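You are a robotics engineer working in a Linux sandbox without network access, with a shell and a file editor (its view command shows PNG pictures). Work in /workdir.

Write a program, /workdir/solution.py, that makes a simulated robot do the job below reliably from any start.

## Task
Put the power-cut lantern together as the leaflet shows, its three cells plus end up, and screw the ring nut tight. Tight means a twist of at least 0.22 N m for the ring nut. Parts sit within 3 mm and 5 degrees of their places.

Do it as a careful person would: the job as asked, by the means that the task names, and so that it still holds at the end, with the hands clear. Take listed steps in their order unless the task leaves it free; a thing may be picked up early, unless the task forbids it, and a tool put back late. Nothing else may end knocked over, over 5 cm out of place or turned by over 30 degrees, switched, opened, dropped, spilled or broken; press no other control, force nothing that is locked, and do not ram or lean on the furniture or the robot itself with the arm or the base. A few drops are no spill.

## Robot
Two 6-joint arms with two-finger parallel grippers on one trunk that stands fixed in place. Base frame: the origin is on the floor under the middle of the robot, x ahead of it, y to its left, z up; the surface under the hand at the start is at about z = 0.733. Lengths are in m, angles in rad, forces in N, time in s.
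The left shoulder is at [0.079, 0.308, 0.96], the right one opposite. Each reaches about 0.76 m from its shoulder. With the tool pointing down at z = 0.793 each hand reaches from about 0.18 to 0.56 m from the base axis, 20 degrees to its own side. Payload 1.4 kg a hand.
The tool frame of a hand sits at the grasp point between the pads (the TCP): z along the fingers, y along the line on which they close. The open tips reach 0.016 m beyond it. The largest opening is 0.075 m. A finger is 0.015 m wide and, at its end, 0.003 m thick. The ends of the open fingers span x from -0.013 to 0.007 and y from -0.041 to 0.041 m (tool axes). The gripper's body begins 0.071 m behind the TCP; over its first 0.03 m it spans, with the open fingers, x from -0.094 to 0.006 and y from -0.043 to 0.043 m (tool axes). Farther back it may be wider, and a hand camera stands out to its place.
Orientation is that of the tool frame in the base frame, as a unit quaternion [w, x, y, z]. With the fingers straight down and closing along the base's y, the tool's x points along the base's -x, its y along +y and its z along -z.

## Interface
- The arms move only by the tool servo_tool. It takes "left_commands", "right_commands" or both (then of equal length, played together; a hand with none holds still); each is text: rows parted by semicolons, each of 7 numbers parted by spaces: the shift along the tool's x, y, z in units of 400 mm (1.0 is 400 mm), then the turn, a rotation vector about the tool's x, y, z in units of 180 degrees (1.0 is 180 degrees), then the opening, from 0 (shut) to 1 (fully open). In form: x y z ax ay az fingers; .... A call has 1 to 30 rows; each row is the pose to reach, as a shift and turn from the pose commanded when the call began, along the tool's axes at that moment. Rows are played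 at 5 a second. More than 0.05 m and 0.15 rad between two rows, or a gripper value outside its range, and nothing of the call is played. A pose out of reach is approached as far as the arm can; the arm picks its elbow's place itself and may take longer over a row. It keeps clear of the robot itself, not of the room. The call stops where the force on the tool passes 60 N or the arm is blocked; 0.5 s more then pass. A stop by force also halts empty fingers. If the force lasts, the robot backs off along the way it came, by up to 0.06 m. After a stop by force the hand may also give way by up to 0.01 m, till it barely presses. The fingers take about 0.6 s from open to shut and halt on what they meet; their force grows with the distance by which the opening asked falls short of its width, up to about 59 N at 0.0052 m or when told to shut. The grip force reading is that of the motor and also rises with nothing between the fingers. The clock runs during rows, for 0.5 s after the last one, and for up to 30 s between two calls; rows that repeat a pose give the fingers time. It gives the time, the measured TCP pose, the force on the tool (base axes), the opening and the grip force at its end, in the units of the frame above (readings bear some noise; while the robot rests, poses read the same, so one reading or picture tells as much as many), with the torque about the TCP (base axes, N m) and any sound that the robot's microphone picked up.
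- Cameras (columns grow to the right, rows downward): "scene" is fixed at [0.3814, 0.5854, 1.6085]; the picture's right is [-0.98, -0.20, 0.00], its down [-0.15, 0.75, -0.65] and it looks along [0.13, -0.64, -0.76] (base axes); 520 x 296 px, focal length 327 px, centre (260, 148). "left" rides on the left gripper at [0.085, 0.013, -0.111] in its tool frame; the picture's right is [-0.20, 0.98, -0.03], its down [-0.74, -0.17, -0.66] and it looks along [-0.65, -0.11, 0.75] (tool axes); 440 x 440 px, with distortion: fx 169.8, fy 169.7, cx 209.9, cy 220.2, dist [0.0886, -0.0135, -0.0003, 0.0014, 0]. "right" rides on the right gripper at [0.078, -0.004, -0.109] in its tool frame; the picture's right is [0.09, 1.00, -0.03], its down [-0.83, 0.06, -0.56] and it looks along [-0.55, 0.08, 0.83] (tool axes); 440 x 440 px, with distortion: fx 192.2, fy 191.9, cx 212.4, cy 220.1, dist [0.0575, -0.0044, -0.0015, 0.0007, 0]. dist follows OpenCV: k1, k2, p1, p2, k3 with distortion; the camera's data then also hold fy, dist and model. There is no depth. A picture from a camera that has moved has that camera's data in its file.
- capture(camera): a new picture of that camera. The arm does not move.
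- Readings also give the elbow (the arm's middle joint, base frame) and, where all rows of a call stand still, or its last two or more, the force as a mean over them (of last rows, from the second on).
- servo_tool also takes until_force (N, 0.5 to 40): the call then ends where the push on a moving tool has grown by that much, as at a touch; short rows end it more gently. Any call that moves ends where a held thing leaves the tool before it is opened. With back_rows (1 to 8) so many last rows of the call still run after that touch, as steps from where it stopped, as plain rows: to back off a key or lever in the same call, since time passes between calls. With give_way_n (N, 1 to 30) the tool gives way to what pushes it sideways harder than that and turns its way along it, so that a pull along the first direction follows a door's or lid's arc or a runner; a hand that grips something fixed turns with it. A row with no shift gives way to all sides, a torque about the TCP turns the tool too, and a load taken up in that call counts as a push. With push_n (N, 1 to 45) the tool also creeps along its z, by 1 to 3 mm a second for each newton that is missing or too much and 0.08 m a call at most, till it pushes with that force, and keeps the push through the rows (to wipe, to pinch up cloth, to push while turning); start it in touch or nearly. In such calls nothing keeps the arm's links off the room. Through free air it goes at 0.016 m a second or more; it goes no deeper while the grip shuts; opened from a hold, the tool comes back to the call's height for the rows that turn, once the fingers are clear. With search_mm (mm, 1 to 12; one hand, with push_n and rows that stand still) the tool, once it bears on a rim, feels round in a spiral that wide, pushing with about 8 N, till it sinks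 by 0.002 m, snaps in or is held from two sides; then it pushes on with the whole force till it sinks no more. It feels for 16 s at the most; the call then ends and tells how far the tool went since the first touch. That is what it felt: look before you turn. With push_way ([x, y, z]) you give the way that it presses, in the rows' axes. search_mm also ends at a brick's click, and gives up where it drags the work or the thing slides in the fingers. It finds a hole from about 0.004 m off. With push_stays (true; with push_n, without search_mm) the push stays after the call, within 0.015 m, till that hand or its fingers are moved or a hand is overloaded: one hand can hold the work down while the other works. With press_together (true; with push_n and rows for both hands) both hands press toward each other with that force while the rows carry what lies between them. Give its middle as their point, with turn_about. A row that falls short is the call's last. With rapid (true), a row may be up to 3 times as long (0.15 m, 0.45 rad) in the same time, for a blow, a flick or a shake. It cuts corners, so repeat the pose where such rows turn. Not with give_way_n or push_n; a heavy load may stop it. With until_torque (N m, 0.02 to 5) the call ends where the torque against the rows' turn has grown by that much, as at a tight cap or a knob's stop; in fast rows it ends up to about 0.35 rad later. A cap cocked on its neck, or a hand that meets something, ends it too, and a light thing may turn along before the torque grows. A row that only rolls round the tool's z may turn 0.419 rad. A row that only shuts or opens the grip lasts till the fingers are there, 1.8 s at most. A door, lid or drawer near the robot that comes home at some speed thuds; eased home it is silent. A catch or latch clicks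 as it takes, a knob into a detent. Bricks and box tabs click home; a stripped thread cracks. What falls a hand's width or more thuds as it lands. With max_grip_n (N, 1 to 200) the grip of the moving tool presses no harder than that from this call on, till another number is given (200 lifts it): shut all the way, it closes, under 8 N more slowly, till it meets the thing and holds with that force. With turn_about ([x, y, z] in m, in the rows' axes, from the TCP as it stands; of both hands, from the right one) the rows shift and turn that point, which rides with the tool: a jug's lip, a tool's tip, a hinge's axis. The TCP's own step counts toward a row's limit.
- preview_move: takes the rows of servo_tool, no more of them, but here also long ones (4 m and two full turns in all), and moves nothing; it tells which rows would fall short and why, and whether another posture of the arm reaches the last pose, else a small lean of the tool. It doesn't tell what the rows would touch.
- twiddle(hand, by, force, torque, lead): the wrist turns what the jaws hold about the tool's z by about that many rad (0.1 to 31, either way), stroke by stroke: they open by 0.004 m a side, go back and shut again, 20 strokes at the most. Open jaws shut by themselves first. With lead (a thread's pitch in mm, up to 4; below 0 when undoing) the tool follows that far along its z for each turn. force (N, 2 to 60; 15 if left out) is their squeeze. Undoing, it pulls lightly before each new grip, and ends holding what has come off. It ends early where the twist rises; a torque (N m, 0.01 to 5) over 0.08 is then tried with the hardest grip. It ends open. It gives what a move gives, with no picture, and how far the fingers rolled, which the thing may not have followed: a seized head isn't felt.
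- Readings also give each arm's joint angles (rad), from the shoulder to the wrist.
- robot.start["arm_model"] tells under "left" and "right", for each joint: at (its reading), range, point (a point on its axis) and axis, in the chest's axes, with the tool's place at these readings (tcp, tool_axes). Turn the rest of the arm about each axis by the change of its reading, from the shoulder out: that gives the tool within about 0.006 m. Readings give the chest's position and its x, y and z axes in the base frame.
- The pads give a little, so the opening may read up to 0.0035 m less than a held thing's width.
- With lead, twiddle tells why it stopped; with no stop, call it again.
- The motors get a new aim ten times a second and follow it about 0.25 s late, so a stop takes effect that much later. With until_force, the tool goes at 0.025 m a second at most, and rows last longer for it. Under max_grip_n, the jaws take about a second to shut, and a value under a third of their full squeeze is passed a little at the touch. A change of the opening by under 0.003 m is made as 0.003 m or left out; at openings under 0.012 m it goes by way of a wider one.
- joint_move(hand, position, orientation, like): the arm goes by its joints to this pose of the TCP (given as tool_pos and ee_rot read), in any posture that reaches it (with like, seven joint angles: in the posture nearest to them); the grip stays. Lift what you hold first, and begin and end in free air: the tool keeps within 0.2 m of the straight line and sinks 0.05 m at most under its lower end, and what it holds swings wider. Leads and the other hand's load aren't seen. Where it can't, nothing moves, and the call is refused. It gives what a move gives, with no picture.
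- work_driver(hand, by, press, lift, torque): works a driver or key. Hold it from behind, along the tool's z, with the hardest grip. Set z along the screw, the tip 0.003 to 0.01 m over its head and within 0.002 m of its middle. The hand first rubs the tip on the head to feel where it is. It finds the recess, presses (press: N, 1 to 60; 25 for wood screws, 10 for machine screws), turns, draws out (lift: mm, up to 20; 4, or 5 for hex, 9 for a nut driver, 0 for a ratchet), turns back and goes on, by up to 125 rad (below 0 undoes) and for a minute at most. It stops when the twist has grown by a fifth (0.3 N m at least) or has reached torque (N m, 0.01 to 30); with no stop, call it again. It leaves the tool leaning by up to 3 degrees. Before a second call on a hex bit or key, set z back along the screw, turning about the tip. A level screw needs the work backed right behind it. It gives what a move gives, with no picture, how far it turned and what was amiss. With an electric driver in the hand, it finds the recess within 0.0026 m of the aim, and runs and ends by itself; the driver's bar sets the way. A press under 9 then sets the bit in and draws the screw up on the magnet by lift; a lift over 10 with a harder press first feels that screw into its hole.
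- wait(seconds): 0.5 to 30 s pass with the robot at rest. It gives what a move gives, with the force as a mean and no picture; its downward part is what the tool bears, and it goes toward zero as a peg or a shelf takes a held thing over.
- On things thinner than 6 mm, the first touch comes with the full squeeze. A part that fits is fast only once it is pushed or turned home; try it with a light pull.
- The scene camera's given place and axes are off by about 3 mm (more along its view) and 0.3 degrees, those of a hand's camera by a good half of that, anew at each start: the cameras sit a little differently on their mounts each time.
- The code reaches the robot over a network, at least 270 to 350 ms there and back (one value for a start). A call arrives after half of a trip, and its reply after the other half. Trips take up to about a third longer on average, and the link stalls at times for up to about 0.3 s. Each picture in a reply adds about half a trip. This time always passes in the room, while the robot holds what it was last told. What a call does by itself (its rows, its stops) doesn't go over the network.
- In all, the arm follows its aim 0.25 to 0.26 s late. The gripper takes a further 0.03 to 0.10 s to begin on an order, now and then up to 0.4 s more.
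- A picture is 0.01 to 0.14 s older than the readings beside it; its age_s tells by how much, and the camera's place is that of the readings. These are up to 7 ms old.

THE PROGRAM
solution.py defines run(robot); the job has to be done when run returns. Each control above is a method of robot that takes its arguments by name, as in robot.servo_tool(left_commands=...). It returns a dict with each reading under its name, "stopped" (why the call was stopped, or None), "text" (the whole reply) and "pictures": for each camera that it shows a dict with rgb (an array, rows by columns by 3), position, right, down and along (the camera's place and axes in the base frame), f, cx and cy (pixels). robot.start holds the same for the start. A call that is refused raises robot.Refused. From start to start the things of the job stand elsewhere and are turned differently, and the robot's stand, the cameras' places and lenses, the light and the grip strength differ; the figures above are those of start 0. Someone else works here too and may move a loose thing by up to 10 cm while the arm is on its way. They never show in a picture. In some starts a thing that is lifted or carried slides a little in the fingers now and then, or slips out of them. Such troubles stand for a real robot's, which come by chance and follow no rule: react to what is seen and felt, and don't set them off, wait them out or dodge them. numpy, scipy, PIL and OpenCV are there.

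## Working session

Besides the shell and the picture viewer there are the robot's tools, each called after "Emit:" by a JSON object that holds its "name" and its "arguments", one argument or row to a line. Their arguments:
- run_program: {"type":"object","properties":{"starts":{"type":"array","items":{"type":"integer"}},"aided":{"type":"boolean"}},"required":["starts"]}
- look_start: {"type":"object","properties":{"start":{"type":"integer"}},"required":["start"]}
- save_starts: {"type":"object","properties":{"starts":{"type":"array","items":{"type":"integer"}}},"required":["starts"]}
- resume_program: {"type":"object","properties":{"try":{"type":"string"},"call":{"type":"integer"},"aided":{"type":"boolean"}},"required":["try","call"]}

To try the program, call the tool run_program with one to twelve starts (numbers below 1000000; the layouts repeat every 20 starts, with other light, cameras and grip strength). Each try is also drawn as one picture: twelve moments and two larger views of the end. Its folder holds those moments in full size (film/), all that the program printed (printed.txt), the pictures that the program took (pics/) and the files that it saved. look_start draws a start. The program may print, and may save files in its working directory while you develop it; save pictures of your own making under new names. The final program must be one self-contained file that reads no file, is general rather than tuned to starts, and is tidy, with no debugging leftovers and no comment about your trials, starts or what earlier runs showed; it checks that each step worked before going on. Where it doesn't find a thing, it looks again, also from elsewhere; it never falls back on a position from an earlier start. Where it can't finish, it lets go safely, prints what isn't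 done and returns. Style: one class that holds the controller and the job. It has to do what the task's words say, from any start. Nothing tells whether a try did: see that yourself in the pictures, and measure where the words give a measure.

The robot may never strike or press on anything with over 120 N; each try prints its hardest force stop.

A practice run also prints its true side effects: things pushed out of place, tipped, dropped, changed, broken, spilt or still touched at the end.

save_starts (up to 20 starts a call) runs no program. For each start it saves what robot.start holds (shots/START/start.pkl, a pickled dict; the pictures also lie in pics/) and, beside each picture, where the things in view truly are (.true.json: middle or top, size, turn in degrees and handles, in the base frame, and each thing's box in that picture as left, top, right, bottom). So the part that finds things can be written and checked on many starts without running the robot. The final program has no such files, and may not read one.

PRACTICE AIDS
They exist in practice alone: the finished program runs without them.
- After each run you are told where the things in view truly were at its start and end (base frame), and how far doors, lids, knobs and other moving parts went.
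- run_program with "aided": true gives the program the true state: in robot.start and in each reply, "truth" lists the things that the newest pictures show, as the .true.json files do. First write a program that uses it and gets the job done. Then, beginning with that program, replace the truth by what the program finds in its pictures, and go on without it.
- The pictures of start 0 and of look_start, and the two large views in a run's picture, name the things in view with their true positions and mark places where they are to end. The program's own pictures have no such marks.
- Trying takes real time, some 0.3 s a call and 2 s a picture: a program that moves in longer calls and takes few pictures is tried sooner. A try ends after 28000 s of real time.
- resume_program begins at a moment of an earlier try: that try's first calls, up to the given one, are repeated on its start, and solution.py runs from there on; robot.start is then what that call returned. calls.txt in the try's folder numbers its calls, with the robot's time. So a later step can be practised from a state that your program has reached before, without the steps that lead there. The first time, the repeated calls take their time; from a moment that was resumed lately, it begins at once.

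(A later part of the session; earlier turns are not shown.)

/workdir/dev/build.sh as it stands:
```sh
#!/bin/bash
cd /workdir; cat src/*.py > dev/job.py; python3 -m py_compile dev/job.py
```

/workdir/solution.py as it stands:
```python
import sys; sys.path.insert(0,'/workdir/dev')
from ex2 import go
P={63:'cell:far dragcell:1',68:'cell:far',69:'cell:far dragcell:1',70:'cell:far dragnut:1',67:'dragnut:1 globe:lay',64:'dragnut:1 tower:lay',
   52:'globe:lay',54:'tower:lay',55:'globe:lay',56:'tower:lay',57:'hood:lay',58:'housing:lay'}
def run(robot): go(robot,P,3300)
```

```bash
cd /workdir; dev/build.sh; cp solution.py old/stub_ex2.py; cp dev/job.py solution.py; cat src/00_head.py src/10_math.py src/20_init.py
```

```text
"""Put the power-cut lantern together: cells, housing, light tower, globe, hood and ring nut.

Every part is a turned shape whose outline is fitted to the edges in the pictures. One Kalman
filter holds the parts' poses together with the errors of the arms and cameras, so the hands are
steered by what they see. Lengths are in metres and angles in radians, unless noted otherwise.
"""
from contextlib import suppress
from types import SimpleNamespace as Record

import cv2
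import numpy as np
from numpy.linalg import norm
from scipy.linalg import block_diag
from scipy.ndimage import distance_transform_edt, map_coordinates
from scipy.spatial import ConvexHull
from scipy.spatial.transform import Rotation

MM = 0.001
DEG = np.pi / 180
X, Y, Z = np.eye(3)
ORIGIN = np.zeros(3)
MM_DEG = np.array([MM, MM, MM, DEG, DEG, DEG])
TABLE_HEIGHT = 0.733
TRUNK_FRONT, TRUNK_TOP = 0.168, 0.925
ROBOT_SIDES = np.array([[0, 0.5], [0, -0.5]])
# Where no bare table is seen farther than FREE_BORDER from the parts, other things may stand up to FREE_HEIGHT.
FREE_BORDER, FREE_HEIGHT = 0.13, 0.29
CHART_STEP = 0.02
CHART = np.stack(np.mgrid[0:46, -40:41, 0:1], -1)[:, :, 0] * CHART_STEP

# The arm. Its joints are: swing, shoulder, elbow, wrist pitch, wrist yaw and roll.
ARM_ROOT = np.array([0.06, 0.3, 0.9602])
SHOULDER, UPPER_ARM, WRIST = 0.02, 0.264, 0.074
FOREARM, FOREARM_BEND = np.hypot(0.245, 0.06), np.arctan2(0.06, 0.245)
WRIST_TO_TCP = np.array([0.044, 0.0, 0.1663])
TOOL_AHEAD = np.array([-Z, Y, X]).T
TOOL_DOWN = np.array([-X, Y, -Z]).T
JOINT_LOW = np.array([-1.7, -1.0, 0.48, -1.46, -1.42, -1.98])
JOINT_HIGH = np.array([1.7, 1.95, 2.85, 1.46, 1.42, 1.98])
# With its elbow straighter than this, the arm follows small steps badly.
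STEADY_ELBOW = 0.9
# A motor rests LAG behind its command, and DRAG more for each metre of the hand's leverage; it sinks by SAG,
# and yields by GIVE to each N m. Its link follows with some PLAY, and droops by up to FLEX as the leverage
# grows past FLEX_LEVER.
JOINT_LAG = np.array([7.5, 1.0, 10.8, 18.5, 17.5, 14.2]) / 1000
JOINT_DRAG = np.array([0, 66, 26, 52, 52, 0]) / 1000
JOINT_SAG = np.array([0.0, 3.2, 4.2, 1.2, 0.0, 0.0]) / 1000
JOINT_PLAY = np.array([3.2, 1.5, 0.6, 0.9, 1.9, 0.6]) / 1000
JOINT_GIVE = 1 / np.array([80, 80, 80, 10, 10, 10])
JOINT_FLEX = np.array([0.0, 15.0, 3.0, 4.5, 1.3, 0.0]) / 1000
FLEX_LEVER = np.array([1.0, 1.0, 1.0, 0.015, 0.015, 1.0])
# Where the hand's weight acts, and the load in N that adds as much friction as the arm's own weight.
HAND_MIDDLE, ARM_WEIGHT = np.array([-0.03, 0.0, -0.1]), 20
ARM_GAP = 0.06
FULL_OPENING = 0.075
# Half a finger's thickness along the tool's z, in mm, and a ball that takes in both fingers.
FINGER_SLICES = [(14.5, 1.5), (11, 1.8), (7, 2.1), (2.5, 2.5), (-3, 3), (-9, 3.5), (-17, 5), (-28, 7), (-45, 11)]
FINGER_BALL = np.array([-25, 0, -35, 68]) * MM
PAD, FINGERTIP = np.array([[0.5, 0, 9.5], [0.5, 0, 16]]) * MM

# Profiles of the parts in mm: "radius height colour" for each corner, from the foot outward
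# and up. The colour is that of the face that begins there; a capital marks a visible edge.
# g: green, k: black, m: metal, r: red, y: yellow, w: white, c: clear.
PROFILES = {
    "plate": "0 0 g, 53.4 0 g, 55.7 2.7 g, 55.7 13.9 g, 54.8 15.3 g, 53.5 15.7 g, 49.4 15.7 G,"
             "49.2 24.2 G, 47.7 24.3 G, 46.4 15.7 G, 0 15.7 g",
    "rod": "2.9 15.7 m, 2.9 182.3 m, 1.8 183.6 m, 0 183.6 m",
    "cup": "19.1 15.7 K, 19 33.2 k, 17.8 33.5 K, 16.7 15.9 G, 7.8 15.9 M, 0 15.9 m",
    "cell": "0 0 m, 16.2 0 R, 16.3 42.1 Y, 16.3 57.6 M, 15.4 58.6 m, 0 58.6 m",
    "housing": "0 60 g, 51 60 g, 51 0 g, 53.4 0 g, 52.7 61.6 g, 51.8 64.1 g, 48.8 65.6 g, 31.2 65.7 G,"
               "31.3 70.5 G, 29.4 70.8 G, 28.6 65.7 g, 19.5 65.7 G, 18.4 77.6 G, 4 77.6 K, 3.6 60 k",
    "tower": "3.3 0 W, 13 0 w, 13 2.8 W, 9.4 4.6 w, 9.5 49.7 W, 3.5 49.7 K, 3.3 0 k",
    "globe": "23.4 2 c, 23.4 68 c, 25.3 68 c, 25.3 0 C, 27.8 0 C, 27.8 68 C",
    "hood": "3.4 0 g, 22.8 0 g, 23.5 6.1 g, 46 6.2 g, 45.9 7.9 g, 17.9 16 G, 17.8 26.8 G, 3.6 26.8 k, 3.4 0 k",
    "nut": "0 0 k, 2.8 0 K, 12.6 0 k, 14.1 1.7 k, 14.1 13 k, 12.6 15.5 k, 0 15.5 k",
    "ring": "10.6 -1.6 m, 11.7 -1.1 m, 12.2 0 m, 11.7 1.1 m, 10.6 1.6 m, 9.5 1.1 m, 9 0 m, 9.5 -1.1 m,"
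            "10.6 -1.6 m",
}
CUP_PLACES = 27.6 * MM * np.array([[np.cos(a), np.sin(a), 0] for a in np.array([90, 210, 330]) * DEG])
RING_HEIGHT = 25.8 * MM
# What each colour looks like, and by how much it varies: log brightness, red/green and green/blue.
TINTS = {
    "g": (4.1, -0.45, 0.3, 0.6, 0.22, 0.25),
    "k": (3.5, -0.05, 0.05, 0.75, 0.3, 0.2),
    "m": (4.7, 0.0, 0.0, 0.8, 0.2, 0.25),
    "r": (4.1, 0.87, 0.15, 0.55, 0.45, 0.8),
    "y": (4.5, 0.23, 0.65, 0.55, 0.17, 0.42),
    "w": (4.65, 0.02, 0.03, 0.6, 0.16, 0.24),
    "c": (4.6, 0.05, 0.1, 0.6, 0.2, 0.25),
}
ANY_TINT = (4.0, 0.0, 0.0, 9.0, 9.0, 9.0)
TABLE_TINT_SPREAD = (0.65, 0.12, 0.17)
# What the arms look like, and which share of a difference from that is put down to the camera and the light.
ARM_TINT, CAST_SHARE = (3.5, -0.01, -0.07), (0.5, 0.95, 0.8)

# The room that a part takes up, as rings in mm: inner and outer radius, foot and top.
RINGS = {
    "base": [(0, 56, 0, 17), (0, 49.5, 17, 34), (0, 3, 34, 184)],
    "cell": [(0, 16.3, 0, 60)],
    "housing": [(0, 53.5, 0, 66), (28.5, 31.3, 66, 70.5), (0, 18.7, 66, 78)],
    "tower": [(0, 13, 0, 4), (0, 9.5, 4, 50)],
    "globe": [(0, 28, 0, 68)],
    "hood": [(0, 46, 0, 9), (0, 36, 9, 13), (0, 25, 13, 15.5), (0, 18, 15.5, 27)],
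    "nut": [(0, 14.2, 0, 16), (0, 12, 16, 38)],
}
# The parts in the leaflet's order, with the weight in N and the rest in mm: height of the middle, and radius
# on which it lies on its side; width of the grip, of the open fingers around it, and the floor above which
# they stay; its foot's height in the lantern, from how far above that it comes down, and how far above it
# has a narrow gate to pass.
PARTS = {
    "base": Record(weight=4.3, middle=20, side=0, width=6, gape=36, floor=151, seat=0, rise=35, gates=()),
    "cell": Record(weight=1.0, middle=30, side=16.3, width=32.5, gape=55, floor=37, seat=16, rise=80, gates=(17.5,)),
    "housing": Record(weight=0.8, middle=35, side=53.5, width=37, gape=49, floor=66, seat=16, rise=190, gates=(108, 9)),
    "tower": Record(weight=0.2, middle=25, side=11.5, width=19, gape=41, floor=25, seat=94, rise=115, gates=(90,)),
    "globe": Record(weight=0.3, middle=34, side=28, width=55.5, gape=75, floor=40, seat=82, rise=125, gates=(5,)),
    "hood": Record(weight=0.7, middle=12, side=0, width=36, gape=58, floor=15, seat=144, rise=65, gates=(40,)),
    "nut": Record(weight=0.2, middle=8, side=14.1, width=28, gape=50, floor=-1, seat=175, rise=36, gates=(8.5,)),
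}
# The parts whose spin about their own axis can be seen, with the spins to try, in degrees.
SPINS = {"base": range(0, 360, 12), "nut": range(0, 180, 45)}
SEARCH_ORDER = ("housing", "base", "hood", "cell", "nut", "tower", "globe")
# A thing is sought anew after LOST pictures that trace its outline less than LEAST_TRACE, or a plain one with NO_TRACE.
LOST, LEAST_TRACE, NO_TRACE = 2, 0.28, 0.1
# How far, in mm and degrees, a thing creeps between two looks, and how far it may jump now and then.
HELD_CREEP, HELD_JUMP = [0.5, 0.3, 0.5, 0.4, 0.7, 0.4], [4, 0.3, 4, 0.5, 8, 0.5]
LOOSE_CREEP, LOOSE_JUMP = [1, 1, 0, 0, 0, 1], [5, 5, 0, 0, 0, 8]
# How far, in mm and degrees, a fitted part may be off its seat, and the height under which it counts as down.
SEAT_DOUBT, SEAT_GAP = [0.7, 0.7, 0.3, 0.5, 0.5, 5], 2.8 * MM
GRASP_ANGLES = np.arange(-180, 180, 5) * DEG
STAGE_COST, EASY_COST, HOPELESS = 4.0, 3.0, 40.0
WORK_SPOT, UPRIGHT_REACH = np.array([0.46, 0, 0]), (0.3, 0.465)
GRIP_FORCE, DRAG_FORCE, DRAG_LENGTH = 30, 5, 0.08
MOST_PRESS, MOST_YIELD = 34, 0.34
# The twist on the nut, over that of its free running, at which it counts as tight at once or in the long run (N m).
TIGHT, FIRM = 0.39, 0.28
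THREAD_LEAD = 1 * MM / (2 * np.pi)
MOST_TURNS, MOST_STEPS, MOST_RETRIES = 8, 60, 6

# Where the left hand waits and looks about (the right one opposite): x, y, z, yaw and tilt in degrees.
LOOKOUTS = [(0.30, 0.36, 1.03, -25, 20), (0.42, 0.20, 1.0, -10, 25), (0.46, 0.34, 1.0, -65, 30),
            (0.33, 0.22, 1.0, 20, 10)]


def turn(vector):
    """Rotation matrices from rotation vectors."""
    return Rotation.from_rotvec(vector).as_matrix()


def spin(axis, angle):
    """Rotation matrices about one axis."""
    return turn(np.multiply.outer(angle, axis))


def twist(matrix):
    """Rotation vectors from rotation matrices."""
    return Rotation.from_matrix(matrix).as_rotvec()


def unit(vector):
    return vector / (norm(vector, axis=-1, keepdims=True) + 1e-12)


def aim(yaw, tilt):
    """Tool axes with the fingers leaning out from straight down by tilt, toward yaw."""
    return spin(Z, yaw) @ spin(Y, -tilt) @ TOOL_DOWN


def lean(axes, toward):
    """Axes tipped by the shortest way till their z is along a direction near it."""
    return turn(np.cross(axes[:, 2], toward)) @ axes


def pose(place, axes=np.eye(3)):
    """4 x 4 matrices from places and axes."""
    place = np.asarray(place, float)
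    result = np.zeros(np.broadcast_shapes(place.shape[:-1], axes.shape[:-2]) + (4, 4))
    result[..., :3, :3], result[..., :3, 3], result[..., 3, 3] = axes, place, 1
    return result


def place_of(frame):
    return frame[..., :3, 3]


def axes_of(frame):
    return frame[..., :3, :3]


def inverse(frame):
    return np.linalg.inv(frame)


def carry(frame, points):
    """Points given in a frame, in the axes in which that frame is given."""
    return points @ np.swapaxes(axes_of(frame), -1, -2) + (
        place_of(frame) if frame.ndim == 2 else place_of(frame)[:, None])


def nudge(step, pivot=ORIGIN):
    """The motions made of a shift step[:3] and a turn step[3:] about pivot."""
    axes = turn(step[..., 3:])
    return pose(pivot + step[..., :3] - axes @ pivot, axes)


def step_of(frame):
    """The shift and turn that make up a pose."""
    return np.concatenate([place_of(frame), twist(axes_of(frame))], -1)


def lever(frame, pivot=ORIGIN):
    """The matrix that turns a small step in a frame's own axes into an outer one about pivot."""
    axes = axes_of(frame)
    return np.block([[axes, np.cross(place_of(frame) - pivot, axes.T).T], [0 * axes, axes]])


def grid(*values):
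    """All combinations of the values, as one flat array for each argument."""
    return [column.ravel() for column in np.meshgrid(*values, indexing="ij")]


class LanternJob:
    """The controller of both arms and the job that it does.

    A step that goes wrong raises RuntimeError; the job then looks again and tries anew.
    """

    def __init__(self, robot):
        self.robot, self.reply, self.mishaps = robot, robot.start, (RuntimeError, ValueError, robot.Refused)
        self.solids = {name: self.read_profile(text) for name, text in PROFILES.items()}
        self.random = np.random.default_rng(0)
        self.frames, self.doubt = [], np.zeros((0, 0))
        self.arms, self.things, self.views, self.sketches = [], [], [], {}
        self.spots, self.room = None, FREE_BORDER - self.outside(np.r_[ROBOT_SIDES, ROBOT_SIDES * 0.7 + [0.4, 0]])
        self.twists, self.nut_level = [], (PARTS["nut"].seat + 0.5) * MM
        self.sited, self.retries, self.tight = np.inf, 0, False
        self.table = self.add_frame(None, pose(TABLE_HEIGHT * Z), [0, 0, 8, 0, 0, 0])
        self.scene = self.add_frame(None, self.camera_pose(robot.start["pictures"]["scene"]),
                                    [3, 3, 5, 0.3, 0.3, 0.3], name="scene")
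        self.parts = [self.add_frame(self.table, np.eye(4), 0, kind=kind)
                      for kind in PARTS for _ in range(3 if kind == "cell" else 1)]
        self.base = self.parts[0]
        self.add_arm("left", 1)
        self.add_arm("right", -1)

    def add_arm(self, name, side):
        """An arm is a chain of frames: root, joints, hand and camera, each with its own error."""
        arm = Record(name=name, side=side, origin=ARM_ROOT * [1, side, 1], opening=FULL_OPENING,
                     offsets=np.zeros(6), way=np.zeros(6), lift=0.0)
        arm.angles = arm.motors = arm.command = self.read_joints(arm)
        mount = inverse(self.read_pose(arm)) @ self.camera_pose(self.reply["pictures"][name])
        arm.root = self.add_frame(None, pose(arm.origin), [15, 6, 8, 0.4, 0.8, 0])
        arm.joints = self.add_frame(arm.root, np.eye(4), [10, 10, 10, 3.5, 2, 3.5])
        arm.hand = self.add_frame(arm.joints, np.eye(4), [2, 2, 2, 0.2, 0.2, 0.2])
        arm.camera = self.add_frame(arm.hand, mount, [1.7, 1.7, 2, 0.2, 0.2, 0.2], name=name)
        self.arms.append(arm)
        self.refresh()
        place = place_of(arm.hand.pose)
        self.learn(self.slopes(arm.hand, place)[:3], place_of(self.read_pose(arm)) - place, 6 * MM)

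    def other(self, arm):
        return self.arms[arm is self.arms[0]]

    def load(self, arm):
        """The thing that an arm holds, if any."""
        return next((thing for thing in self.things if thing.parent is arm.hand), None)

    def holder(self, thing):
        """The arm that holds a thing, if any."""
        return next((arm for arm in self.arms if thing.parent is arm.hand), None)

    def riders(self, frame):
        """The things that move when this frame does."""
        return [thing for thing in self.things if frame in (thing, thing.parent, thing.parent.parent)]

    def others(self, frame):
        """The things that stay behind when this frame moves."""
        return [thing for thing in self.things if thing not in self.riders(frame)]

    # ---------------------------------------------------------------- the filter

    def add_frame(self, parent, local, doubt, **more):
        """A frame that rides on its parent, with six slots in the filter; doubt is in mm and degrees."""
        frame = Record(slots=slice(len(self.doubt), len(self.doubt) + 6), parent=parent, local=local,
                       pose=local, gears=np.eye(6), **more)
        self.frames.append(frame)
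        self.doubt = block_diag(self.doubt, np.diag((doubt * MM_DEG) ** 2))
        return frame

    def attach(self, thing, parent, where, doubt):
        """Hang a thing on a parent at a pose in the room, in place of all that was known of it."""
        self.forget(thing)
        self.things.append(thing)
        thing.parent, thing.local, thing.misses = parent, inverse(parent.pose) @ where, 0
        self.refresh()
        self.doubt = self.loosened(thing, doubt)

    def forget(self, thing):
        self.things = [other for other in self.things if other is not thing]
        self.doubt[thing.slots] = self.doubt[:, thing.slots] = 0
        thing.parent = self.table

    def loosened(self, thing, doubt):
        """The filter's covariance if a thing may have moved by doubt (mm and degrees, in its parent's axes)."""
        pivot = PAD if self.holder(thing) else carry(thing.local, PARTS[thing.kind].middle * MM * Z)
        spread = np.c_[np.linalg.inv(lever(thing.local, pivot)) * doubt * MM_DEG, np.eye(6)[5] * doubt[5] * DEG]
        spread[5] *= thing.kind in SPINS
        result = self.doubt.copy()
        result[thing.slots, thing.slots] += spread @ spread.T
        return result

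    def refresh(self):
        """Work out the pose of every frame in the room."""
        for arm in self.arms:
            joints = arm.angles + self.bend(arm, arm.angles)
            arm.joints.local = self.chain(joints)[0]
            arm.joints.gears = lever(pose(ORIGIN, axes_of(arm.joints.local).T)) @ self.jacobian(joints)
        for frame in self.frames:
            frame.pose, parent = frame.local, frame.parent
            while parent:
                frame.pose, parent = parent.local @ frame.pose, parent.parent

    def slopes(self, frame, pivot):
        """How a frame shifts and turns about pivot with each slot of the filter."""
        slopes = np.zeros((6, len(self.doubt)))
        while frame:
            slopes[:, frame.slots] = lever(frame.pose, pivot) @ frame.gears
            frame = frame.parent
        return slopes

    def correct(self, change):
        """Move every frame by its share of a change of the filter's state."""
        for frame in self.frames:
            frame.local = frame.local @ nudge(change[frame.slots])
        for arm in self.arms:
            arm.offsets = arm.offsets + change[arm.joints.slots]
        self.refresh()

    def belief(self, merit=0):
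        """All that the filter holds, to come back to."""
        return Record(doubt=self.doubt.copy(), poses=[frame.local for frame in self.frames],
                      offsets=[arm.offsets for arm in self.arms], merit=merit)

    def adopt(self, belief):
        self.doubt = belief.doubt
        for frame, local in zip(self.frames, belief.poses):
            frame.local = local
        for arm, offsets in zip(self.arms, belief.offsets):
            arm.offsets = offsets
        self.refresh()

    def learn(self, slopes, misses, noise):
        """The Kalman update for measurements that differ by misses from what was expected."""
        shared = slopes @ self.doubt
        gain = np.linalg.solve(shared @ slopes.T + noise ** 2 * np.eye(len(misses)), shared).T
        self.doubt = self.doubt - gain @ shared
        self.correct(gain @ misses)
```

```bash
cd /workdir; cat src/40_shapes.py src/50_vision.py
```

```text
    # ---------------------------------------------------------------- shapes

    @staticmethod
    def read_profile(text):
        corners = [corner.split() for corner in text.split(",")]
        points = np.array([corner[:2] for corner in corners], float) * MM
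        along = unit(np.diff(points, axis=0))
        return Record(points=points, normals=along[:, ::-1] * [1, -1],
                      sharp=np.array([corner[2].isupper() for corner in corners]),
                      colours=[corner[2].lower() for corner in corners],
                      clear=corners[0][2] == "c")

    def pieces(self, thing):
        """The turned solids of a thing with their poses."""
        if thing.kind == "base":
            return [(self.solids["plate"], thing.pose), (self.solids["rod"], thing.pose)] + [
                (self.solids["cup"], thing.pose @ pose(place)) for place in CUP_PLACES]
        if thing.kind == "nut":
            return [(self.solids["nut"], thing.pose),
                    (self.solids["ring"], thing.pose @ pose(RING_HEIGHT * Z, spin(X, np.pi / 2)))]
        return [(self.solids[thing.kind], thing.pose)]

    @staticmethod
    def solid_edges(solid, eye, spacing):
        """Points, tangents and outward normals along the edges that a solid shows to an eye."""
        radius, height = solid.points.T
        counts = np.where(radius > 0, np.maximum(8, 2 * np.pi * radius / spacing), 0).astype(int)
        corner = np.repeat(np.arange(len(radius)), counts)
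        angle = np.concatenate([np.arange(n) * 2 * np.pi / max(n, 1) for n in counts])
        out = np.c_[np.cos(angle), np.sin(angle), 0 * angle]
        toward = np.c_[out @ eye - radius[corner], eye[2] - height[corner]]
        before = solid.normals[np.maximum(corner - 1, 0)]
        after = solid.normals[np.minimum(corner, len(radius) - 2)]
        facing = ((before * toward).sum(1) > 0) * 1 + ((after * toward).sum(1) > 0)
        convex = before[:, 0] * after[:, 1] > before[:, 1] * after[:, 0]
        keep = solid.sharp[corner] if solid.clear else (facing == 1) & convex | (facing == 2) & solid.sharp[corner]
        mean = unit(before + after)
        edges = [np.hstack([out * radius[corner, None] + Z * height[corner, None], np.cross(Z, out),
                            out * mean[:, :1] + Z * mean[:, 1:]])[keep]]
        for start, end, normal in zip(solid.points, solid.points[1:], solid.normals):
            cosine = (normal @ start - normal[1] * eye[2]) / (normal[0] * np.hypot(*eye[:2]) + 1e-12)
            count = int(norm(end - start) / spacing)
            if abs(cosine) >= 1 or count < 1 or normal[0] <= 0 and not solid.clear:
                continue
            line = start + np.outer((np.arange(count) + 0.5) / count, end - start)
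            for side in (-1, 1):
                angle = np.arctan2(eye[1], eye[0]) + side * np.arccos(cosine)
                plane = np.array([[np.cos(angle), np.sin(angle), 0], Z])
                ways = np.r_[unit(end - start) @ plane, normal @ plane]
                edges.append(np.hstack([line @ plane, np.tile(ways, (count, 1))]))
        return np.split(np.vstack(edges), 3, axis=1)

    @staticmethod
    def solid_hides(solid, eye, points):
        """Whether the solid stands between each point and the eye."""
        hides = np.zeros(len(points), bool)
        rays = unit(eye - points)
        middle = Z * solid.points[:, 1].mean()
        near = norm(np.cross(middle - points, rays), axis=1) < norm(solid.points - middle[1:], axis=1).max()
        (x, y, z), (u, v, w) = points[near].T[:, :, None], rays[near].T[:, :, None]
        (radius, height), (out, up) = solid.points[:-1].T, np.diff(solid.points, axis=0).T
        offset, slope = radius * up + (z - height) * out, w * out
        a = (u * u + v * v) * up ** 2 - slope ** 2 + 1e-20
        b = (x * u + y * v) * up ** 2 - offset * slope
        c = (x * x + y * y) * up ** 2 - offset ** 2
        square = np.where(up == 0, 0, b * b - a * c)
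        for sign in (-1, 1):
            way = (-b + sign * np.sqrt(np.maximum(square, 0))) / a
            share = ((np.hypot(x + way * u, y + way * v) - radius) * out
                     + (z + way * w - height) * up) / (out ** 2 + up ** 2)
            hides[near] |= ((square >= 0) & ((offset + way * slope) * up >= 0) & (share >= 0) & (share <= 1)
                            & (way > 0) & (way < norm(eye - points[near], axis=1)[:, None])).any(1)
        return hides

    @staticmethod
    def hand_balls(width):
        """Centres and radii of balls that fill a hand with its fingers this far apart."""
        half, balls = width / MM / 2, []
        for z, radius in FINGER_SLICES:
            for x in np.linspace(7 - radius, radius - 6 - 0.85 * (16 - z), 4):
                balls += [(x, side * (half + radius), z, radius) for side in (-1, 1)]
        span = max(30, half + 12)
        balls += [(x, y, -74, 14) for x, y in zip(*grid(np.linspace(-81, -6, 5), np.linspace(-span, span, 6)))]
        balls += [(-44, 0, z, 33) for z in (-105, -130, -160)]
        balls += [(x, 0, -110, 9) for x in range(-5, 70, 14)]
        return np.array(balls) * MM

    @staticmethod
    def part_balls(kind):
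        """Centres and radii of balls that line a part's outside."""
        balls = []
        for _, outer, foot, top in RINGS[kind]:
            size = min(outer, (top - foot) / 2, 12)
            angles, heights = grid(np.linspace(0, 2 * np.pi, int((outer - size) / 3) + 1, endpoint=False),
                                   np.linspace(foot + size, top - size, int((top - foot) / 25) + 1))
            balls.append(np.c_[(outer - size) * np.cos(angles), (outer - size) * np.sin(angles), heights,
                               size + 0 * angles])
        return np.vstack(balls) * MM

    def body_balls(self, arm, angles, width, loaded=False):
        """Centres (for each posture) and radii of balls that fill an arm, its hand and camera, and its load."""
        tool, places, hinges = self.chain(angles + self.bend(arm, angles))
        balls = np.vstack([self.hand_balls(width), np.r_[carry(arm.camera.local, -10 * MM * Z), 26 * MM]])
        if loaded and (load := self.load(arm)):
            lining = self.part_balls(load.kind)
            balls = np.vstack([balls, np.c_[carry(load.local, lining[:, :3]), lining[:, 3]]])
        links = np.concatenate([np.linspace(places[2], places[3], 7),
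                                np.linspace(places[3], places[4] + 0.036 * hinges[4], 3)[1:]])
        centres = np.concatenate([carry(arm.root.pose, np.moveaxis(links, 0, -2)),
                                  carry(arm.root.pose @ tool @ arm.hand.local, balls[:, :3])], -2)
        return centres, np.r_[[42 * MM] * len(links), balls[:, 3]]

    # ---------------------------------------------------------------- pictures

    @staticmethod
    def camera_pose(picture):
        axes = np.array([picture["right"], picture["down"], picture["along"]]).T
        return pose(picture["position"], turn(twist(axes)))

    def snap(self, camera):
        """A new picture with its camera's data and the balls of the arms that may stand in its way."""
        picture = self.robot.capture(camera=camera.name)["pictures"][camera.name]
        balls = np.vstack([np.c_[self.body_balls(arm, arm.angles, self.width(arm))] for arm in self.arms])
        image = cv2.GaussianBlur(np.asarray(picture["rgb"], np.float32), (0, 0), 0.6)
        view = Record(camera=camera, pose=camera.pose, image=image, maps=self.make_maps(image),
                      screens=np.c_[carry(inverse(camera.pose), balls[:, :3]), 1.2 * balls[:, 3] + 2 * MM],
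                      lens=np.asarray(picture.get("dist", np.zeros(5))),
                      focus=np.array([picture["f"], picture.get("fy", picture["f"])]),
                      centre=np.array([picture["cx"], picture["cy"]]) - 0.5)
        self.balance(view, balls[balls[:, 3] > 3 * MM, :3])
        return view

    def balance(self, view, points):
        """Take a camera's colour cast out of its tints, by how it shows these points of the grey arms."""
        pixels, seen = self.project(view, points)
        if np.count_nonzero(seen) > 20:
            grey = np.median(self.sample(view.maps.tints, pixels[None, seen])[0], 0)
            view.maps.tints -= np.clip((grey - ARM_TINT) * CAST_SHARE, -0.3, 0.3)

    @staticmethod
    def make_maps(image):
        """Per pixel: the edge's strength and doubled direction, and the colour as in TINTS."""
        scale = 3 + 0.06 * image.mean(2, keepdims=True)
        dx, dy = (cv2.Sobel(image, cv2.CV_32F, a, 1 - a) / 8 / scale for a in (1, 0))
        power = 1 + (dx * dx + dy * dy).sum(2)
        red, green, blue = np.moveaxis(np.log(image + 6), 2, 0)
        return Record(edges=np.dstack([(dx * dx - dy * dy).sum(2) / power, 2 * (dx * dy).sum(2) / power]),
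                      tints=np.dstack([(red + green + blue) / 3, red - green, green - blue]))

    @staticmethod
    def project(view, points):
        """Pixels of points, and whether each lies in the picture."""
        local = (points - place_of(view.pose)) @ axes_of(view.pose)
        depth = np.maximum(local[..., 2], 1e-3)
        x, y = np.clip(local[..., 0] / depth, -3, 3), np.clip(local[..., 1] / depth, -3, 3)
        k1, k2, p1, p2, k3 = view.lens
        r2 = x * x + y * y
        scale = 1 + r2 * (k1 + r2 * (k2 + r2 * k3))
        pixels = view.centre + view.focus * np.stack(
            [x * scale + 2 * p1 * x * y + p2 * (r2 + 2 * x * x),
             y * scale + 2 * p2 * x * y + p1 * (r2 + 2 * y * y)], -1)
        size = np.array(view.image.shape[1::-1])
        return pixels, (local[..., 2] > 0.02) & (r2 < 2.6) & ((pixels > 2) & (pixels < size - 3)).all(-1)

    @staticmethod
    def sample(image, pixels, method=cv2.INTER_LINEAR):
        return cv2.remap(image, pixels.astype(np.float32), None, method, borderMode=cv2.BORDER_REPLICATE)

    @staticmethod
    def screened(points, balls):
        """Whether a ball stands between the origin and each point."""
        balls = balls[norm(balls[:, :3], axis=1) > 1.3 * balls[:, 3]]
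        along = np.clip(unit(points) @ balls[:, :3].T, 0, norm(points, axis=-1, keepdims=True))
        return ((balls[:, :3] ** 2).sum(1) + along * (along - 2 * unit(points) @ balls[:, :3].T)
                < balls[:, 3] ** 2).any(-1)

    def visible(self, view, points, things=(), through_glass=True):
        """Whether each point is in the picture, behind no arm and none of the things."""
        seen = self.project(view, points)[1]
        seen[seen] = ~self.screened(carry(inverse(view.pose), points[seen]), view.screens)
        for thing in things:
            for solid, frame in self.pieces(thing):
                if not (solid.clear and through_glass) and seen.any():
                    back = inverse(frame)
                    seen[seen] = ~self.solid_hides(solid, carry(back, place_of(view.pose)),
                                                   carry(back, points[seen]))
        return seen

    def outline(self, view, things, others=(), pitch=2.5):
        """Points, tangents and the things' numbers along their visible edges, about pitch pixels apart."""
        edges = [np.zeros((0, 10))]
        for number, thing in enumerate(things):
            for solid, frame in self.pieces(thing):
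                eye = carry(inverse(frame), place_of(view.pose))
                spacing = pitch * max(norm(eye - Z * solid.points[:, 1].mean()), 0.08) / view.focus[0]
                points, tangents, normals = self.solid_edges(solid, eye, spacing)
                edges.append(np.c_[carry(frame, points), tangents @ axes_of(frame).T,
                                   carry(frame, points + 0.15 * MM * normals), [number] * len(points)])
        edges = np.vstack(edges)
        edges = edges[self.visible(view, edges[:, 6:9], [*things, *others])]
        return edges[:, :3], edges[:, 3:6], edges[:, 9].astype(int)

    def edge_pixels(self, view, points, tangents):
        """Pixels of edge points and the directions across the edges there."""
        pixels = self.project(view, points)[0]
        along = unit(self.project(view, points + 0.1 * MM * tangents)[0] - pixels)
        return pixels, along[..., ::-1] * [1, -1]

    # ---------------------------------------------------------------- fitting

    def crossings(self, view, pixels, across, span):
        """Offsets and strengths (0 to 1) of the edges met across each pixel, within span."""
        offsets = np.arange(-span - 1.5, span + 1.6, 0.5)
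        lines = pixels[:, None] + offsets[:, None] * across[:, None]
        along = across[:, None, ::-1] * [1, -1]
        colour = sum(self.sample(view.image, lines + side * along, cv2.INTER_CUBIC)
                     for side in (-1, 0, 1)) / 3
        slope = norm(colour[:, 2:] - colour[:, :-2], axis=2)
        left, middle, right = slope[:, :-2], slope[:, 1:-1], slope[:, 2:]
        peak = (middle > left) & (middle >= right)
        shift = 0.25 * (right - left) / np.maximum(2 * middle - left - right, 1e-6)
        contrast = (middle / (3 + 0.06 * colour[:, 2:-2].mean(2))) ** 2
        return offsets[2:-2] + peak * shift, peak * contrast / (1 + contrast)

    def edge_slopes(self, view, things):
        """Pixels and cross directions of the things' edges, and how far they move with each slot."""
        points, tangents, owners = self.outline(view, things)
        pixels, across = self.edge_pixels(view, points, tangents)
        moved = self.project(view, points[:, None] + 1e-5 * np.eye(3))[0] - pixels[:, None]
        shifts = (moved * across[:, None]).sum(2) / 1e-5
        steps = np.hstack([shifts, np.cross(points, shifts)])
        slopes = -steps @ self.slopes(view.camera, ORIGIN)
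        for number, thing in enumerate(things):
            slopes[owners == number] += steps[owners == number] @ self.slopes(thing, ORIGIN)
        return pixels, across, slopes

    def fit(self, view):
        """Correct the filter till the things' outlines lie on the edges of the newest picture."""
        total, doubt = np.zeros(len(self.doubt)), self.doubt
        for span in (10, 5, 3, 2):
            pixels, across, slopes = self.edge_slopes(view, self.things)
            if len(pixels) == 0:
                break
            offsets, strengths = self.crossings(view, pixels, across, span)
            expected = np.sqrt(np.abs((slopes @ self.doubt * slopes).sum(1, keepdims=True)))
            change = 0 * total
            for blur in np.geomspace(span / 2, max(span / 6, 0.5), 6):
                blur = np.minimum(blur, 0.6 + 1.2 * expected)
                shares = strengths * np.exp(-0.5 * ((offsets - (slopes @ change)[:, None]) / blur) ** 2)
                weights = shares / (0.25 + shares.sum(1, keepdims=True)) / (2 * blur) ** 2
                stiffness = (slopes.T * weights.sum(1)) @ slopes
                doubt = np.linalg.solve(np.eye(len(total)) + self.doubt @ stiffness, self.doubt)
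                change = doubt @ (slopes.T @ (weights * offsets).sum(1) + stiffness @ total) - total
            self.correct(change)
            total, view.pose = total + change, view.camera.pose
        self.doubt = (doubt + doubt.T) / 2
```

```bash
cd /workdir; cat src/55_search.py src/58_look.py
```

```text
    # ---------------------------------------------------------------- finding

    def faces(self, thing, eye):
        """Points on the faces of a thing that are turned to the eye, each followed by its tint."""
        found, patch = [], (RINGS[thing.kind][0][1] * MM / 4) ** 2
        for solid, frame in self.pieces(thing):
            for start, end, normal, colour in zip(solid.points, solid.points[1:], solid.normals, solid.colours):
                order = np.arange(round(np.pi * (start[0] + end[0]) * norm(end - start) / patch))
                shares = (order + 0.5) / max(len(order), 1)
                radius, height = (start + np.outer(shares, end - start) + 0.2 * MM * normal).T
                out = np.c_[np.cos(2.4 * order), np.sin(2.4 * order), 0 * order]
                points = carry(frame, out * radius[:, None] + Z * height[:, None])
                normals = (out * normal[0] + Z * normal[1]) @ axes_of(frame).T
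                points = points[(unit(eye - points) * normals).sum(1) > 0.25]
                aloft = solid.clear and frame[2, 3] > self.table.pose[2, 3] + 0.03
                found.append(np.c_[points, np.tile(ANY_TINT if aloft else TINTS[colour], (len(points), 1))])
        return np.vstack(found)

    def sketch(self, view, things, others):
        """A sample of the edges and coloured spots that things show in a view."""
        points, tangents, _ = self.outline(view, things, others, 3)
        spots = np.vstack([np.zeros((0, 9))] + [self.faces(thing, place_of(view.pose)) for thing in things])
        spots = spots[self.visible(view, spots[:, :3], [*things, *others], False)]
        spots, step = spots[::len(spots) // 80 + 1], len(points) // 160 + 1
        return Record(points=points[::step], tangents=tangents[::step], spots=spots[:, :3], tints=spots[:, 3:])

    def laden(self, trial):
        """A part at a trial pose, and if it is the base, what is fitted to it."""
        return [trial] + [Record(kind=thing.kind, pose=trial.pose @ thing.local) for thing in self.things
                          if trial.kind == "base" and thing.parent is self.base]

    def stock_sketch(self, kind, slant, distance):
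        """The sketch of a lone part in its own axes, as seen from its x side, slant away from its top."""
        things = self.laden(Record(kind=kind, pose=np.eye(4)))
        if (key := (kind, len(things), slant, distance)) not in self.sketches:
            axes = spin(Y, slant + np.pi)
            eye = pose(PARTS[kind].middle * MM * Z - distance * axes[:, 2], axes)
            focus = 3.2 * distance / np.sqrt(RINGS[kind][0][1]) / MM
            view = Record(pose=eye, image=np.zeros((9999, 9999, 0)), screens=np.zeros((0, 4)),
                          lens=np.zeros(5), focus=np.full(2, focus), centre=np.full(2, 5000))
            self.sketches[key] = self.sketch(view, things, ())
        return self.sketches[key]

    @staticmethod
    def alignment(edges, across):
        """The strengths of edges, counted the less the more they are turned from their expected directions."""
        u, v = across[..., 0], across[..., 1]
        return edges[..., 0] * (u * u - v * v) + edges[..., 1] * 2 * u * v

    def likeness(self, view, sketch, motions):
        """From 0 to 1: how well the sketch suits the picture after each of the motions."""
        if len(sketch.points) == 0 or len(sketch.spots) == 0:
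            return np.zeros(len(motions))
        if len(motions) > 500:
            return np.concatenate([self.likeness(view, sketch, half) for half in np.array_split(motions, 2)])
        pixels, across = self.edge_pixels(view, carry(motions, sketch.points),
                                          sketch.tangents @ np.swapaxes(axes_of(motions), 1, 2))
        edges = self.alignment(self.sample(view.maps.edges, pixels), across).mean(1)
        found = self.sample(view.maps.tints, self.project(view, carry(motions, sketch.spots))[0])
        misses = (((found - sketch.tints[:, :3]) / sketch.tints[:, 3:]) ** 2).sum(2)
        return (0.15 + edges) * (1 / (1 + misses ** 3 / 4)).mean(1)

    def glance(self, view, kind, poses):
        """The likeness of a part at each of many poses, by stock sketches that ignore its spin."""
        eyes = (inverse(poses) @ view.pose)[:, :3, 3] - PARTS[kind].middle * MM * Z
        poses = poses @ pose(ORIGIN, spin(Z, np.arctan2(eyes[:, 1], eyes[:, 0])))
        bins, owners = np.unique(np.round(np.c_[np.arccos(unit(eyes)[:, 2]) / 0.15,
                                                np.log(norm(eyes, axis=1)) / 0.5]), axis=0, return_inverse=True)
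        scores = np.zeros(len(poses))
        for number, (slant, distance) in enumerate(bins):
            sketch = self.stock_sketch(kind, 0.15 * slant, np.exp(0.5 * distance))
            scores[owners.ravel() == number] = self.likeness(view, sketch, poses[owners.ravel() == number])
        return scores

    def resting(self, kind, places, yaws, lying):
        """Poses of a part with its middle over places: upright, or lying with its top toward yaws."""
        part = PARTS[kind]
        height = self.table.pose[2, 3] + (part.side if lying else part.middle) * MM
        axes = spin(Z, yaws) @ spin(Y, np.pi / 2 * lying)
        return pose(places * [1, 1, 0] + height * Z, axes) @ pose(-part.middle * MM * Z)

    @staticmethod
    def middle(thing):
        return place_of(thing.pose @ pose(PARTS[thing.kind].middle * MM * Z))

    def footroom(self, kind, places, others):
        """The gap between a part whose middle is at each of the places and the nearest other thing."""
        gaps = [norm((places - self.middle(thing))[..., :2], axis=-1) - RINGS[thing.kind][0][1] * MM
                for thing in others if thing.parent is self.table]
        return np.min(gaps + [np.ones(places.shape[:-1])], 0) - RINGS[kind][0][1] * MM

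    def likely_places(self, view, kind, height, others):
        """Free places over the table, some pixels apart, where a picture shows one of a part's colours."""
        eye, step = place_of(view.pose), 1.8 / view.focus[0]
        bearing, slant = grid(np.arange(0, 2 * np.pi, step), np.tan(np.arange(step, 1.3, step)))
        places = eye + (eye[2] - height) * (np.c_[slant * np.cos(bearing), slant * np.sin(bearing), 0 * slant] - Z)
        places = places[(np.abs(places[:, :2] - [0.53, 0]) < [0.36, 0.62]).all(1)]
        places = places[self.project(view, places)[1]]
        colours = {colour for solid, _ in self.pieces(Record(kind=kind, pose=np.eye(4))) for colour in solid.colours}
        suits = sum(norm((view.maps.tints - TINTS[colour][:3]) / TINTS[colour][3:], axis=2) < 1.5
                    for colour in colours - {"m"})
        column, row = np.round(self.project(view, places)[0]).astype(int).T
        places = places[cv2.blur(suits.astype(np.float32), (7, 7))[row, column] > 0.3]
        return places[self.visible(view, places, others) & (self.footroom(kind, places, others) > -4 * MM)]

    def proposals(self, view, kind, lying, others):
        """The few poses on the table at which a part suits one picture best."""
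        height = self.middle(Record(kind=kind, pose=self.resting(kind, ORIGIN, 0, lying)))[2]
        places = self.likely_places(view, kind, height, others)
        if len(places) == 0:
            return []
        which, yaws = grid(np.arange(len(places)), np.arange(0, 360, 20) * DEG if lying else [0])
        poses = self.resting(kind, places[which], yaws, lying)
        scores, best = self.glance(view, kind, poses), []
        for _ in range(4):
            best.append(poses[scores.argmax()])
            scores[norm(places[which] - places[which[scores.argmax()]], axis=1) < 0.02] = -1
        return best

    def judge(self, views, thing, others, motions=np.eye(4)[None]):
        """A thing's likeness after each of the motions, as a mean over the views that show it."""
        total, weights = 0, len(views)
        for view in views:
            sketch = self.sketch(view, self.laden(thing), others)
            weight = np.sqrt(len(sketch.points))
            total, weights = total + weight * self.likeness(view, sketch, motions), weights + weight
        return total / weights

    def polish(self, views, kind, where, others):
        """The pose on the table near where at which a part suits the views best, with its likeness."""
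        trial = Record(kind=kind, pose=where)
        middle, lying = PARTS[kind].middle * MM * Z, where[2, 2] < 0.5
        turns = grid([0, 180] if lying else [0], SPINS.get(kind, [0]))
        for scale in (1, 0.5, 0.25):
            steps = self.random.normal(size=(150, 6)) * scale * MM_DEG * [3, 3, 0, 0, 0, 14 * lying]
            motions = nudge(steps, self.middle(trial))
            scores = self.judge(views, trial, others, motions)
            trial.pose, trial.likeness = motions[scores.argmax()] @ trial.pose, scores.max()
            if scale == 1:
                trial = max((Record(kind=kind, pose=trial.pose @ nudge(np.r_[ORIGIN, X * flip * DEG], middle)
                                    @ pose(ORIGIN, spin(Z, angle * DEG))) for flip, angle in zip(*turns)),
                            key=lambda turned: self.judge(views, turned, others)[0])
        return trial

    def search(self, views, kind, lying):
        """The best pose on the table for a missing part in these views, with its likeness."""
        others = self.others(self.base) if kind == "base" else self.things
        poses = np.array([where for view in views for where in self.proposals(view, kind, lying, others)])
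        if len(poses) == 0:
            return Record(likeness=0)
        middles = place_of(poses @ pose(PARTS[kind].middle * MM * Z))
        shown = np.array([self.visible(view, middles, others) for view in views])
        scores = (shown * [self.glance(view, kind, poses) for view in views]).sum(0) / (shown.sum(0) + len(views) / 5)
        trials = []
        for _ in range(2):
            trials.append(self.polish(views, kind, poses[scores.argmax()], others))
            scores[norm(middles - middles[scores.argmax()], axis=1) < 0.02] = -1
        return max(trials, key=lambda trial: trial.likeness)

    def catch(self, view, frame, doubt):
        """Shift the things on a frame, within a covariance, if that makes them suit the picture clearly better."""
        sketch = self.sketch(view, self.riders(frame), self.others(frame))
        if len(sketch.points) < 20 or len(sketch.spots) < 12:
            return False
        pivot = sketch.points.mean(0)
        slopes = self.slopes(frame, pivot) - self.slopes(view.camera, pivot)
        variances, ways = np.linalg.eigh(slopes @ doubt @ slopes.T)
        changes = doubt @ slopes.T @ (ways / np.sqrt(np.abs(variances) + 1e-14))
        ways = (slopes @ changes).T
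        pixels = self.project(view, carry(nudge(np.vstack([0 * ways[0], 0.01 * ways]), pivot), sketch.points))[0]
        mixes, sizes, _ = np.linalg.svd((pixels[1:] - pixels[0]).reshape(6, -1) * 100, full_matrices=False)
        sizes /= np.sqrt(len(sketch.points))
        if sizes[0] < 2:
            return False
        shares = np.transpose(grid(*(np.linspace(-3.3, 3.3, int(3 * size) | 1) * (size > 1.5) for size in sizes[:3])))
        shares = np.vstack([ORIGIN, shares[norm(shares, axis=1) < 3.6]]) @ mixes.T[:3]
        scores = self.likeness(view, sketch, nudge(shares @ ways, pivot)) - 0.002 * (shares ** 2).sum(1)
        if better := scores.max() > 1.15 * scores[0] + 0.02:
            self.doubt = doubt
            self.correct(changes @ shares[scores.argmax()])
            view.pose = view.camera.pose
        return better

    # ---------------------------------------------------------------- looking

    def look(self, camera, *restless):
        """Take a picture and learn from it; the restless things may have slid or been shoved meanwhile."""
        view = self.snap(camera)
        self.views = self.views[-11:] + [view]
        self.catch(view, self.table, self.doubt)
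        for thing in restless:
            self.doubt = self.loosened(thing, HELD_CREEP if self.holder(thing) else LOOSE_CREEP)
        guesses, fits = [self.belief()], []
        for thing in restless:
            if self.catch(view, thing, self.loosened(thing, HELD_JUMP if self.holder(thing) else LOOSE_JUMP)):
                guesses.append(self.belief())
        for guess in guesses:
            self.adopt(guess)
            view.pose = camera.pose
            self.fit(view)
            fits.append(self.belief(np.nansum([self.trace([view], thing) for thing in restless])))
        self.adopt(max(fits, key=lambda fit: fit.merit))
        view.pose = camera.pose
        for thing in self.things:
            if thing.parent is self.table and np.isfinite(trace := self.trace([view], thing)):
                thing.misses = thing.misses + 1 if trace < LEAST_TRACE else 0
        return view

    def trace(self, views, thing, least=25):
        """From 0 to 1: how well edges, strong or faint, follow a thing's outline; NaN if too few points of it show."""
        marks = []
        for view in views:
            points, tangents, _ = self.outline(view, self.riders(thing), self.others(thing), 3)
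            if len(points):
                pixels, across = self.edge_pixels(view, points[None], tangents[None])
                found = self.sample(view.maps.edges, pixels)
                marks += list(self.alignment(found, across)[0] / (norm(found[0], axis=1) + 0.05))
        return np.mean(marks) if len(marks) > least else np.nan

    def check(self, camera, *things):
        """Look at things that have to be about where they were; on a first try, so has whatever is in plain view."""
        view = self.look(camera, *things)
        for thing in self.things:
            if arm := self.holder(thing):
                gone = not self.grips(arm, thing)
            elif thing in things:
                gone = self.trace([view], thing) < LEAST_TRACE
            else:
                gone = thing.misses and not self.retries and self.trace([view], thing, 70) < NO_TRACE
            if gone:
                thing.misses = LOST
                raise RuntimeError(f"the {thing.kind} isn't where it was")

    def missing(self):
        return [part for part in self.parts if part not in self.things]

    def discover(self, kinds, least, fallen):
        """Search the recent views for missing parts of these kinds, upright or else fallen over."""
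        for kind in kinds:
            for part in (part for part in self.missing() if part.kind == kind):
                stances = {False, kind == "nut" or fallen and PARTS[kind].side > 0}
                trials = [self.search(self.views, kind, lying) for lying in stances]
                found = max(trials, key=lambda trial: trial.likeness)
                if found.likeness < least:
                    break
                self.attach(part, self.table, found.pose, self.rest_doubt(found.pose))

    @staticmethod
    def rest_doubt(where):
        """How far, in mm and degrees, a thing on the table may be from the pose first given to it."""
        return [5, 5, 0, 0, 0, 8] if where[2, 2] > 0.5 else [5, 5, 1, 2, 2, 10]

    def lookout(self, arm, number):
        x, y, z, yaw, tilt = LOOKOUTS[number]
        return self.solve(arm, pose([x, arm.side * y, z], aim(arm.side * yaw * DEG, tilt * DEG)))[0]

    def look_about(self, number):
        """Take a picture with each empty hand from one of its lookouts, or from near it if that didn't help before."""
        spread, margin = (0.12, 0.02) if self.retries > 1 else (0, 0)
        for arm in self.arms:
            angles = self.random.normal(self.lookout(arm, number), spread).clip(JOINT_LOW + 0.1, JOINT_HIGH - 0.1)
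            if not self.load(arm) and self.crowding(arm, angles[None]) > margin:
                self.travel(arm, angles)
                self.look(arm.camera)

    def first_survey(self):
        """Find the parts, and learn the errors of the arms and cameras on the way."""
        for arm in self.arms:
            self.travel(arm, self.lookout(arm, 0))
        view = self.look(self.scene)
        self.discover(SEARCH_ORDER[:4], 0.35, False)
        self.fit(view)
        for number in range(len(LOOKOUTS)):
            self.look_about(number)
            if number >= 2:
                self.discover(SEARCH_ORDER, 0.29, False)
        if self.missing():
            self.survey()
        places = np.array([self.middle(part)[:2] for part in self.parts])
        bare = self.bareness(self.outside(places) < 0.03)
        self.room = FREE_BORDER - self.outside(np.r_[places, ROBOT_SIDES])
        self.room[bare > 0] = np.maximum(self.room, bare)[bare > 0]
        self.spots = CHART[(self.outside(np.r_[places, CHART[bare > 0.08, :2]]) < 1 * MM) & (self.room > 0.08)]

    @staticmethod
    def outside(corners):
        """How far each place of the chart lies outside the patch that these corners span."""
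        borders = ConvexHull(corners).equations
        return (CHART[..., :2] @ borders[:, :2].T + borders[:, 2]).max(-1)

    def bareness(self, known):
        """How far around each place of the chart the table looks as it does in a known patch."""
        points, votes = CHART + self.table.pose[2, 3] * Z, 0
        near_parts = self.gaps(self.things, points) < 0.06
        for view in self.views:
            seen, pixels = self.visible(view, points, self.things, False), self.project(view, points)[0]
            if np.count_nonzero(seen & known) > 25:
                tints = self.sample(view.maps.tints, pixels)
                grain = self.sample(cv2.blur(norm(view.maps.edges, axis=2), (9, 9)), pixels)
                alike = norm((tints - np.median(tints[seen & known], 0)) / TABLE_TINT_SPREAD, axis=-1) < 1
                alike &= near_parts | (grain < np.median(grain[seen & known]) + 0.1)
                votes = votes + seen * (alike - 0.6)
        return (distance_transform_edt(np.pad(known | (votes > 0), 1))[1:-1, 1:-1] - 0.5) * CHART_STEP

    def survey(self):
        """Look anew for whatever is missing or wasn't seen in its place."""
        self.views = self.views[-1:]
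        for number in range(len(LOOKOUTS)):
            self.look_about(number)
            if number == 0:
                self.look(self.scene)
            for thing in self.things:
                if thing.misses and thing.parent is self.table:
                    self.forget(thing)
            if number >= 1:
                self.discover(SEARCH_ORDER, 0.29 - 0.01 * self.retries if number > 1 else 0.4, True)
            if not self.missing():
                return
        self.discover(["base"], 0.22, False)
        for part in self.missing():
            if part is self.base or not self.seen_seated(part):
                raise RuntimeError(f"the {part.kind} is nowhere to be seen")

    def seen_seated(self, part):
        """Whether the recent views show a missing part in its place in the lantern; it then counts as fitted."""
        for seat in self.seats(part.kind) * (part.kind == self.loose()[0].kind):
            for spun in pose(ORIGIN, spin(Z, np.arange(0, 180, 30) * DEG)):
                self.attach(part, self.base, self.base.pose @ seat @ spun, SEAT_DOUBT)
                if self.trace(self.views, part) > LEAST_TRACE:
                    return True
                self.forget(part)
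        return False
```

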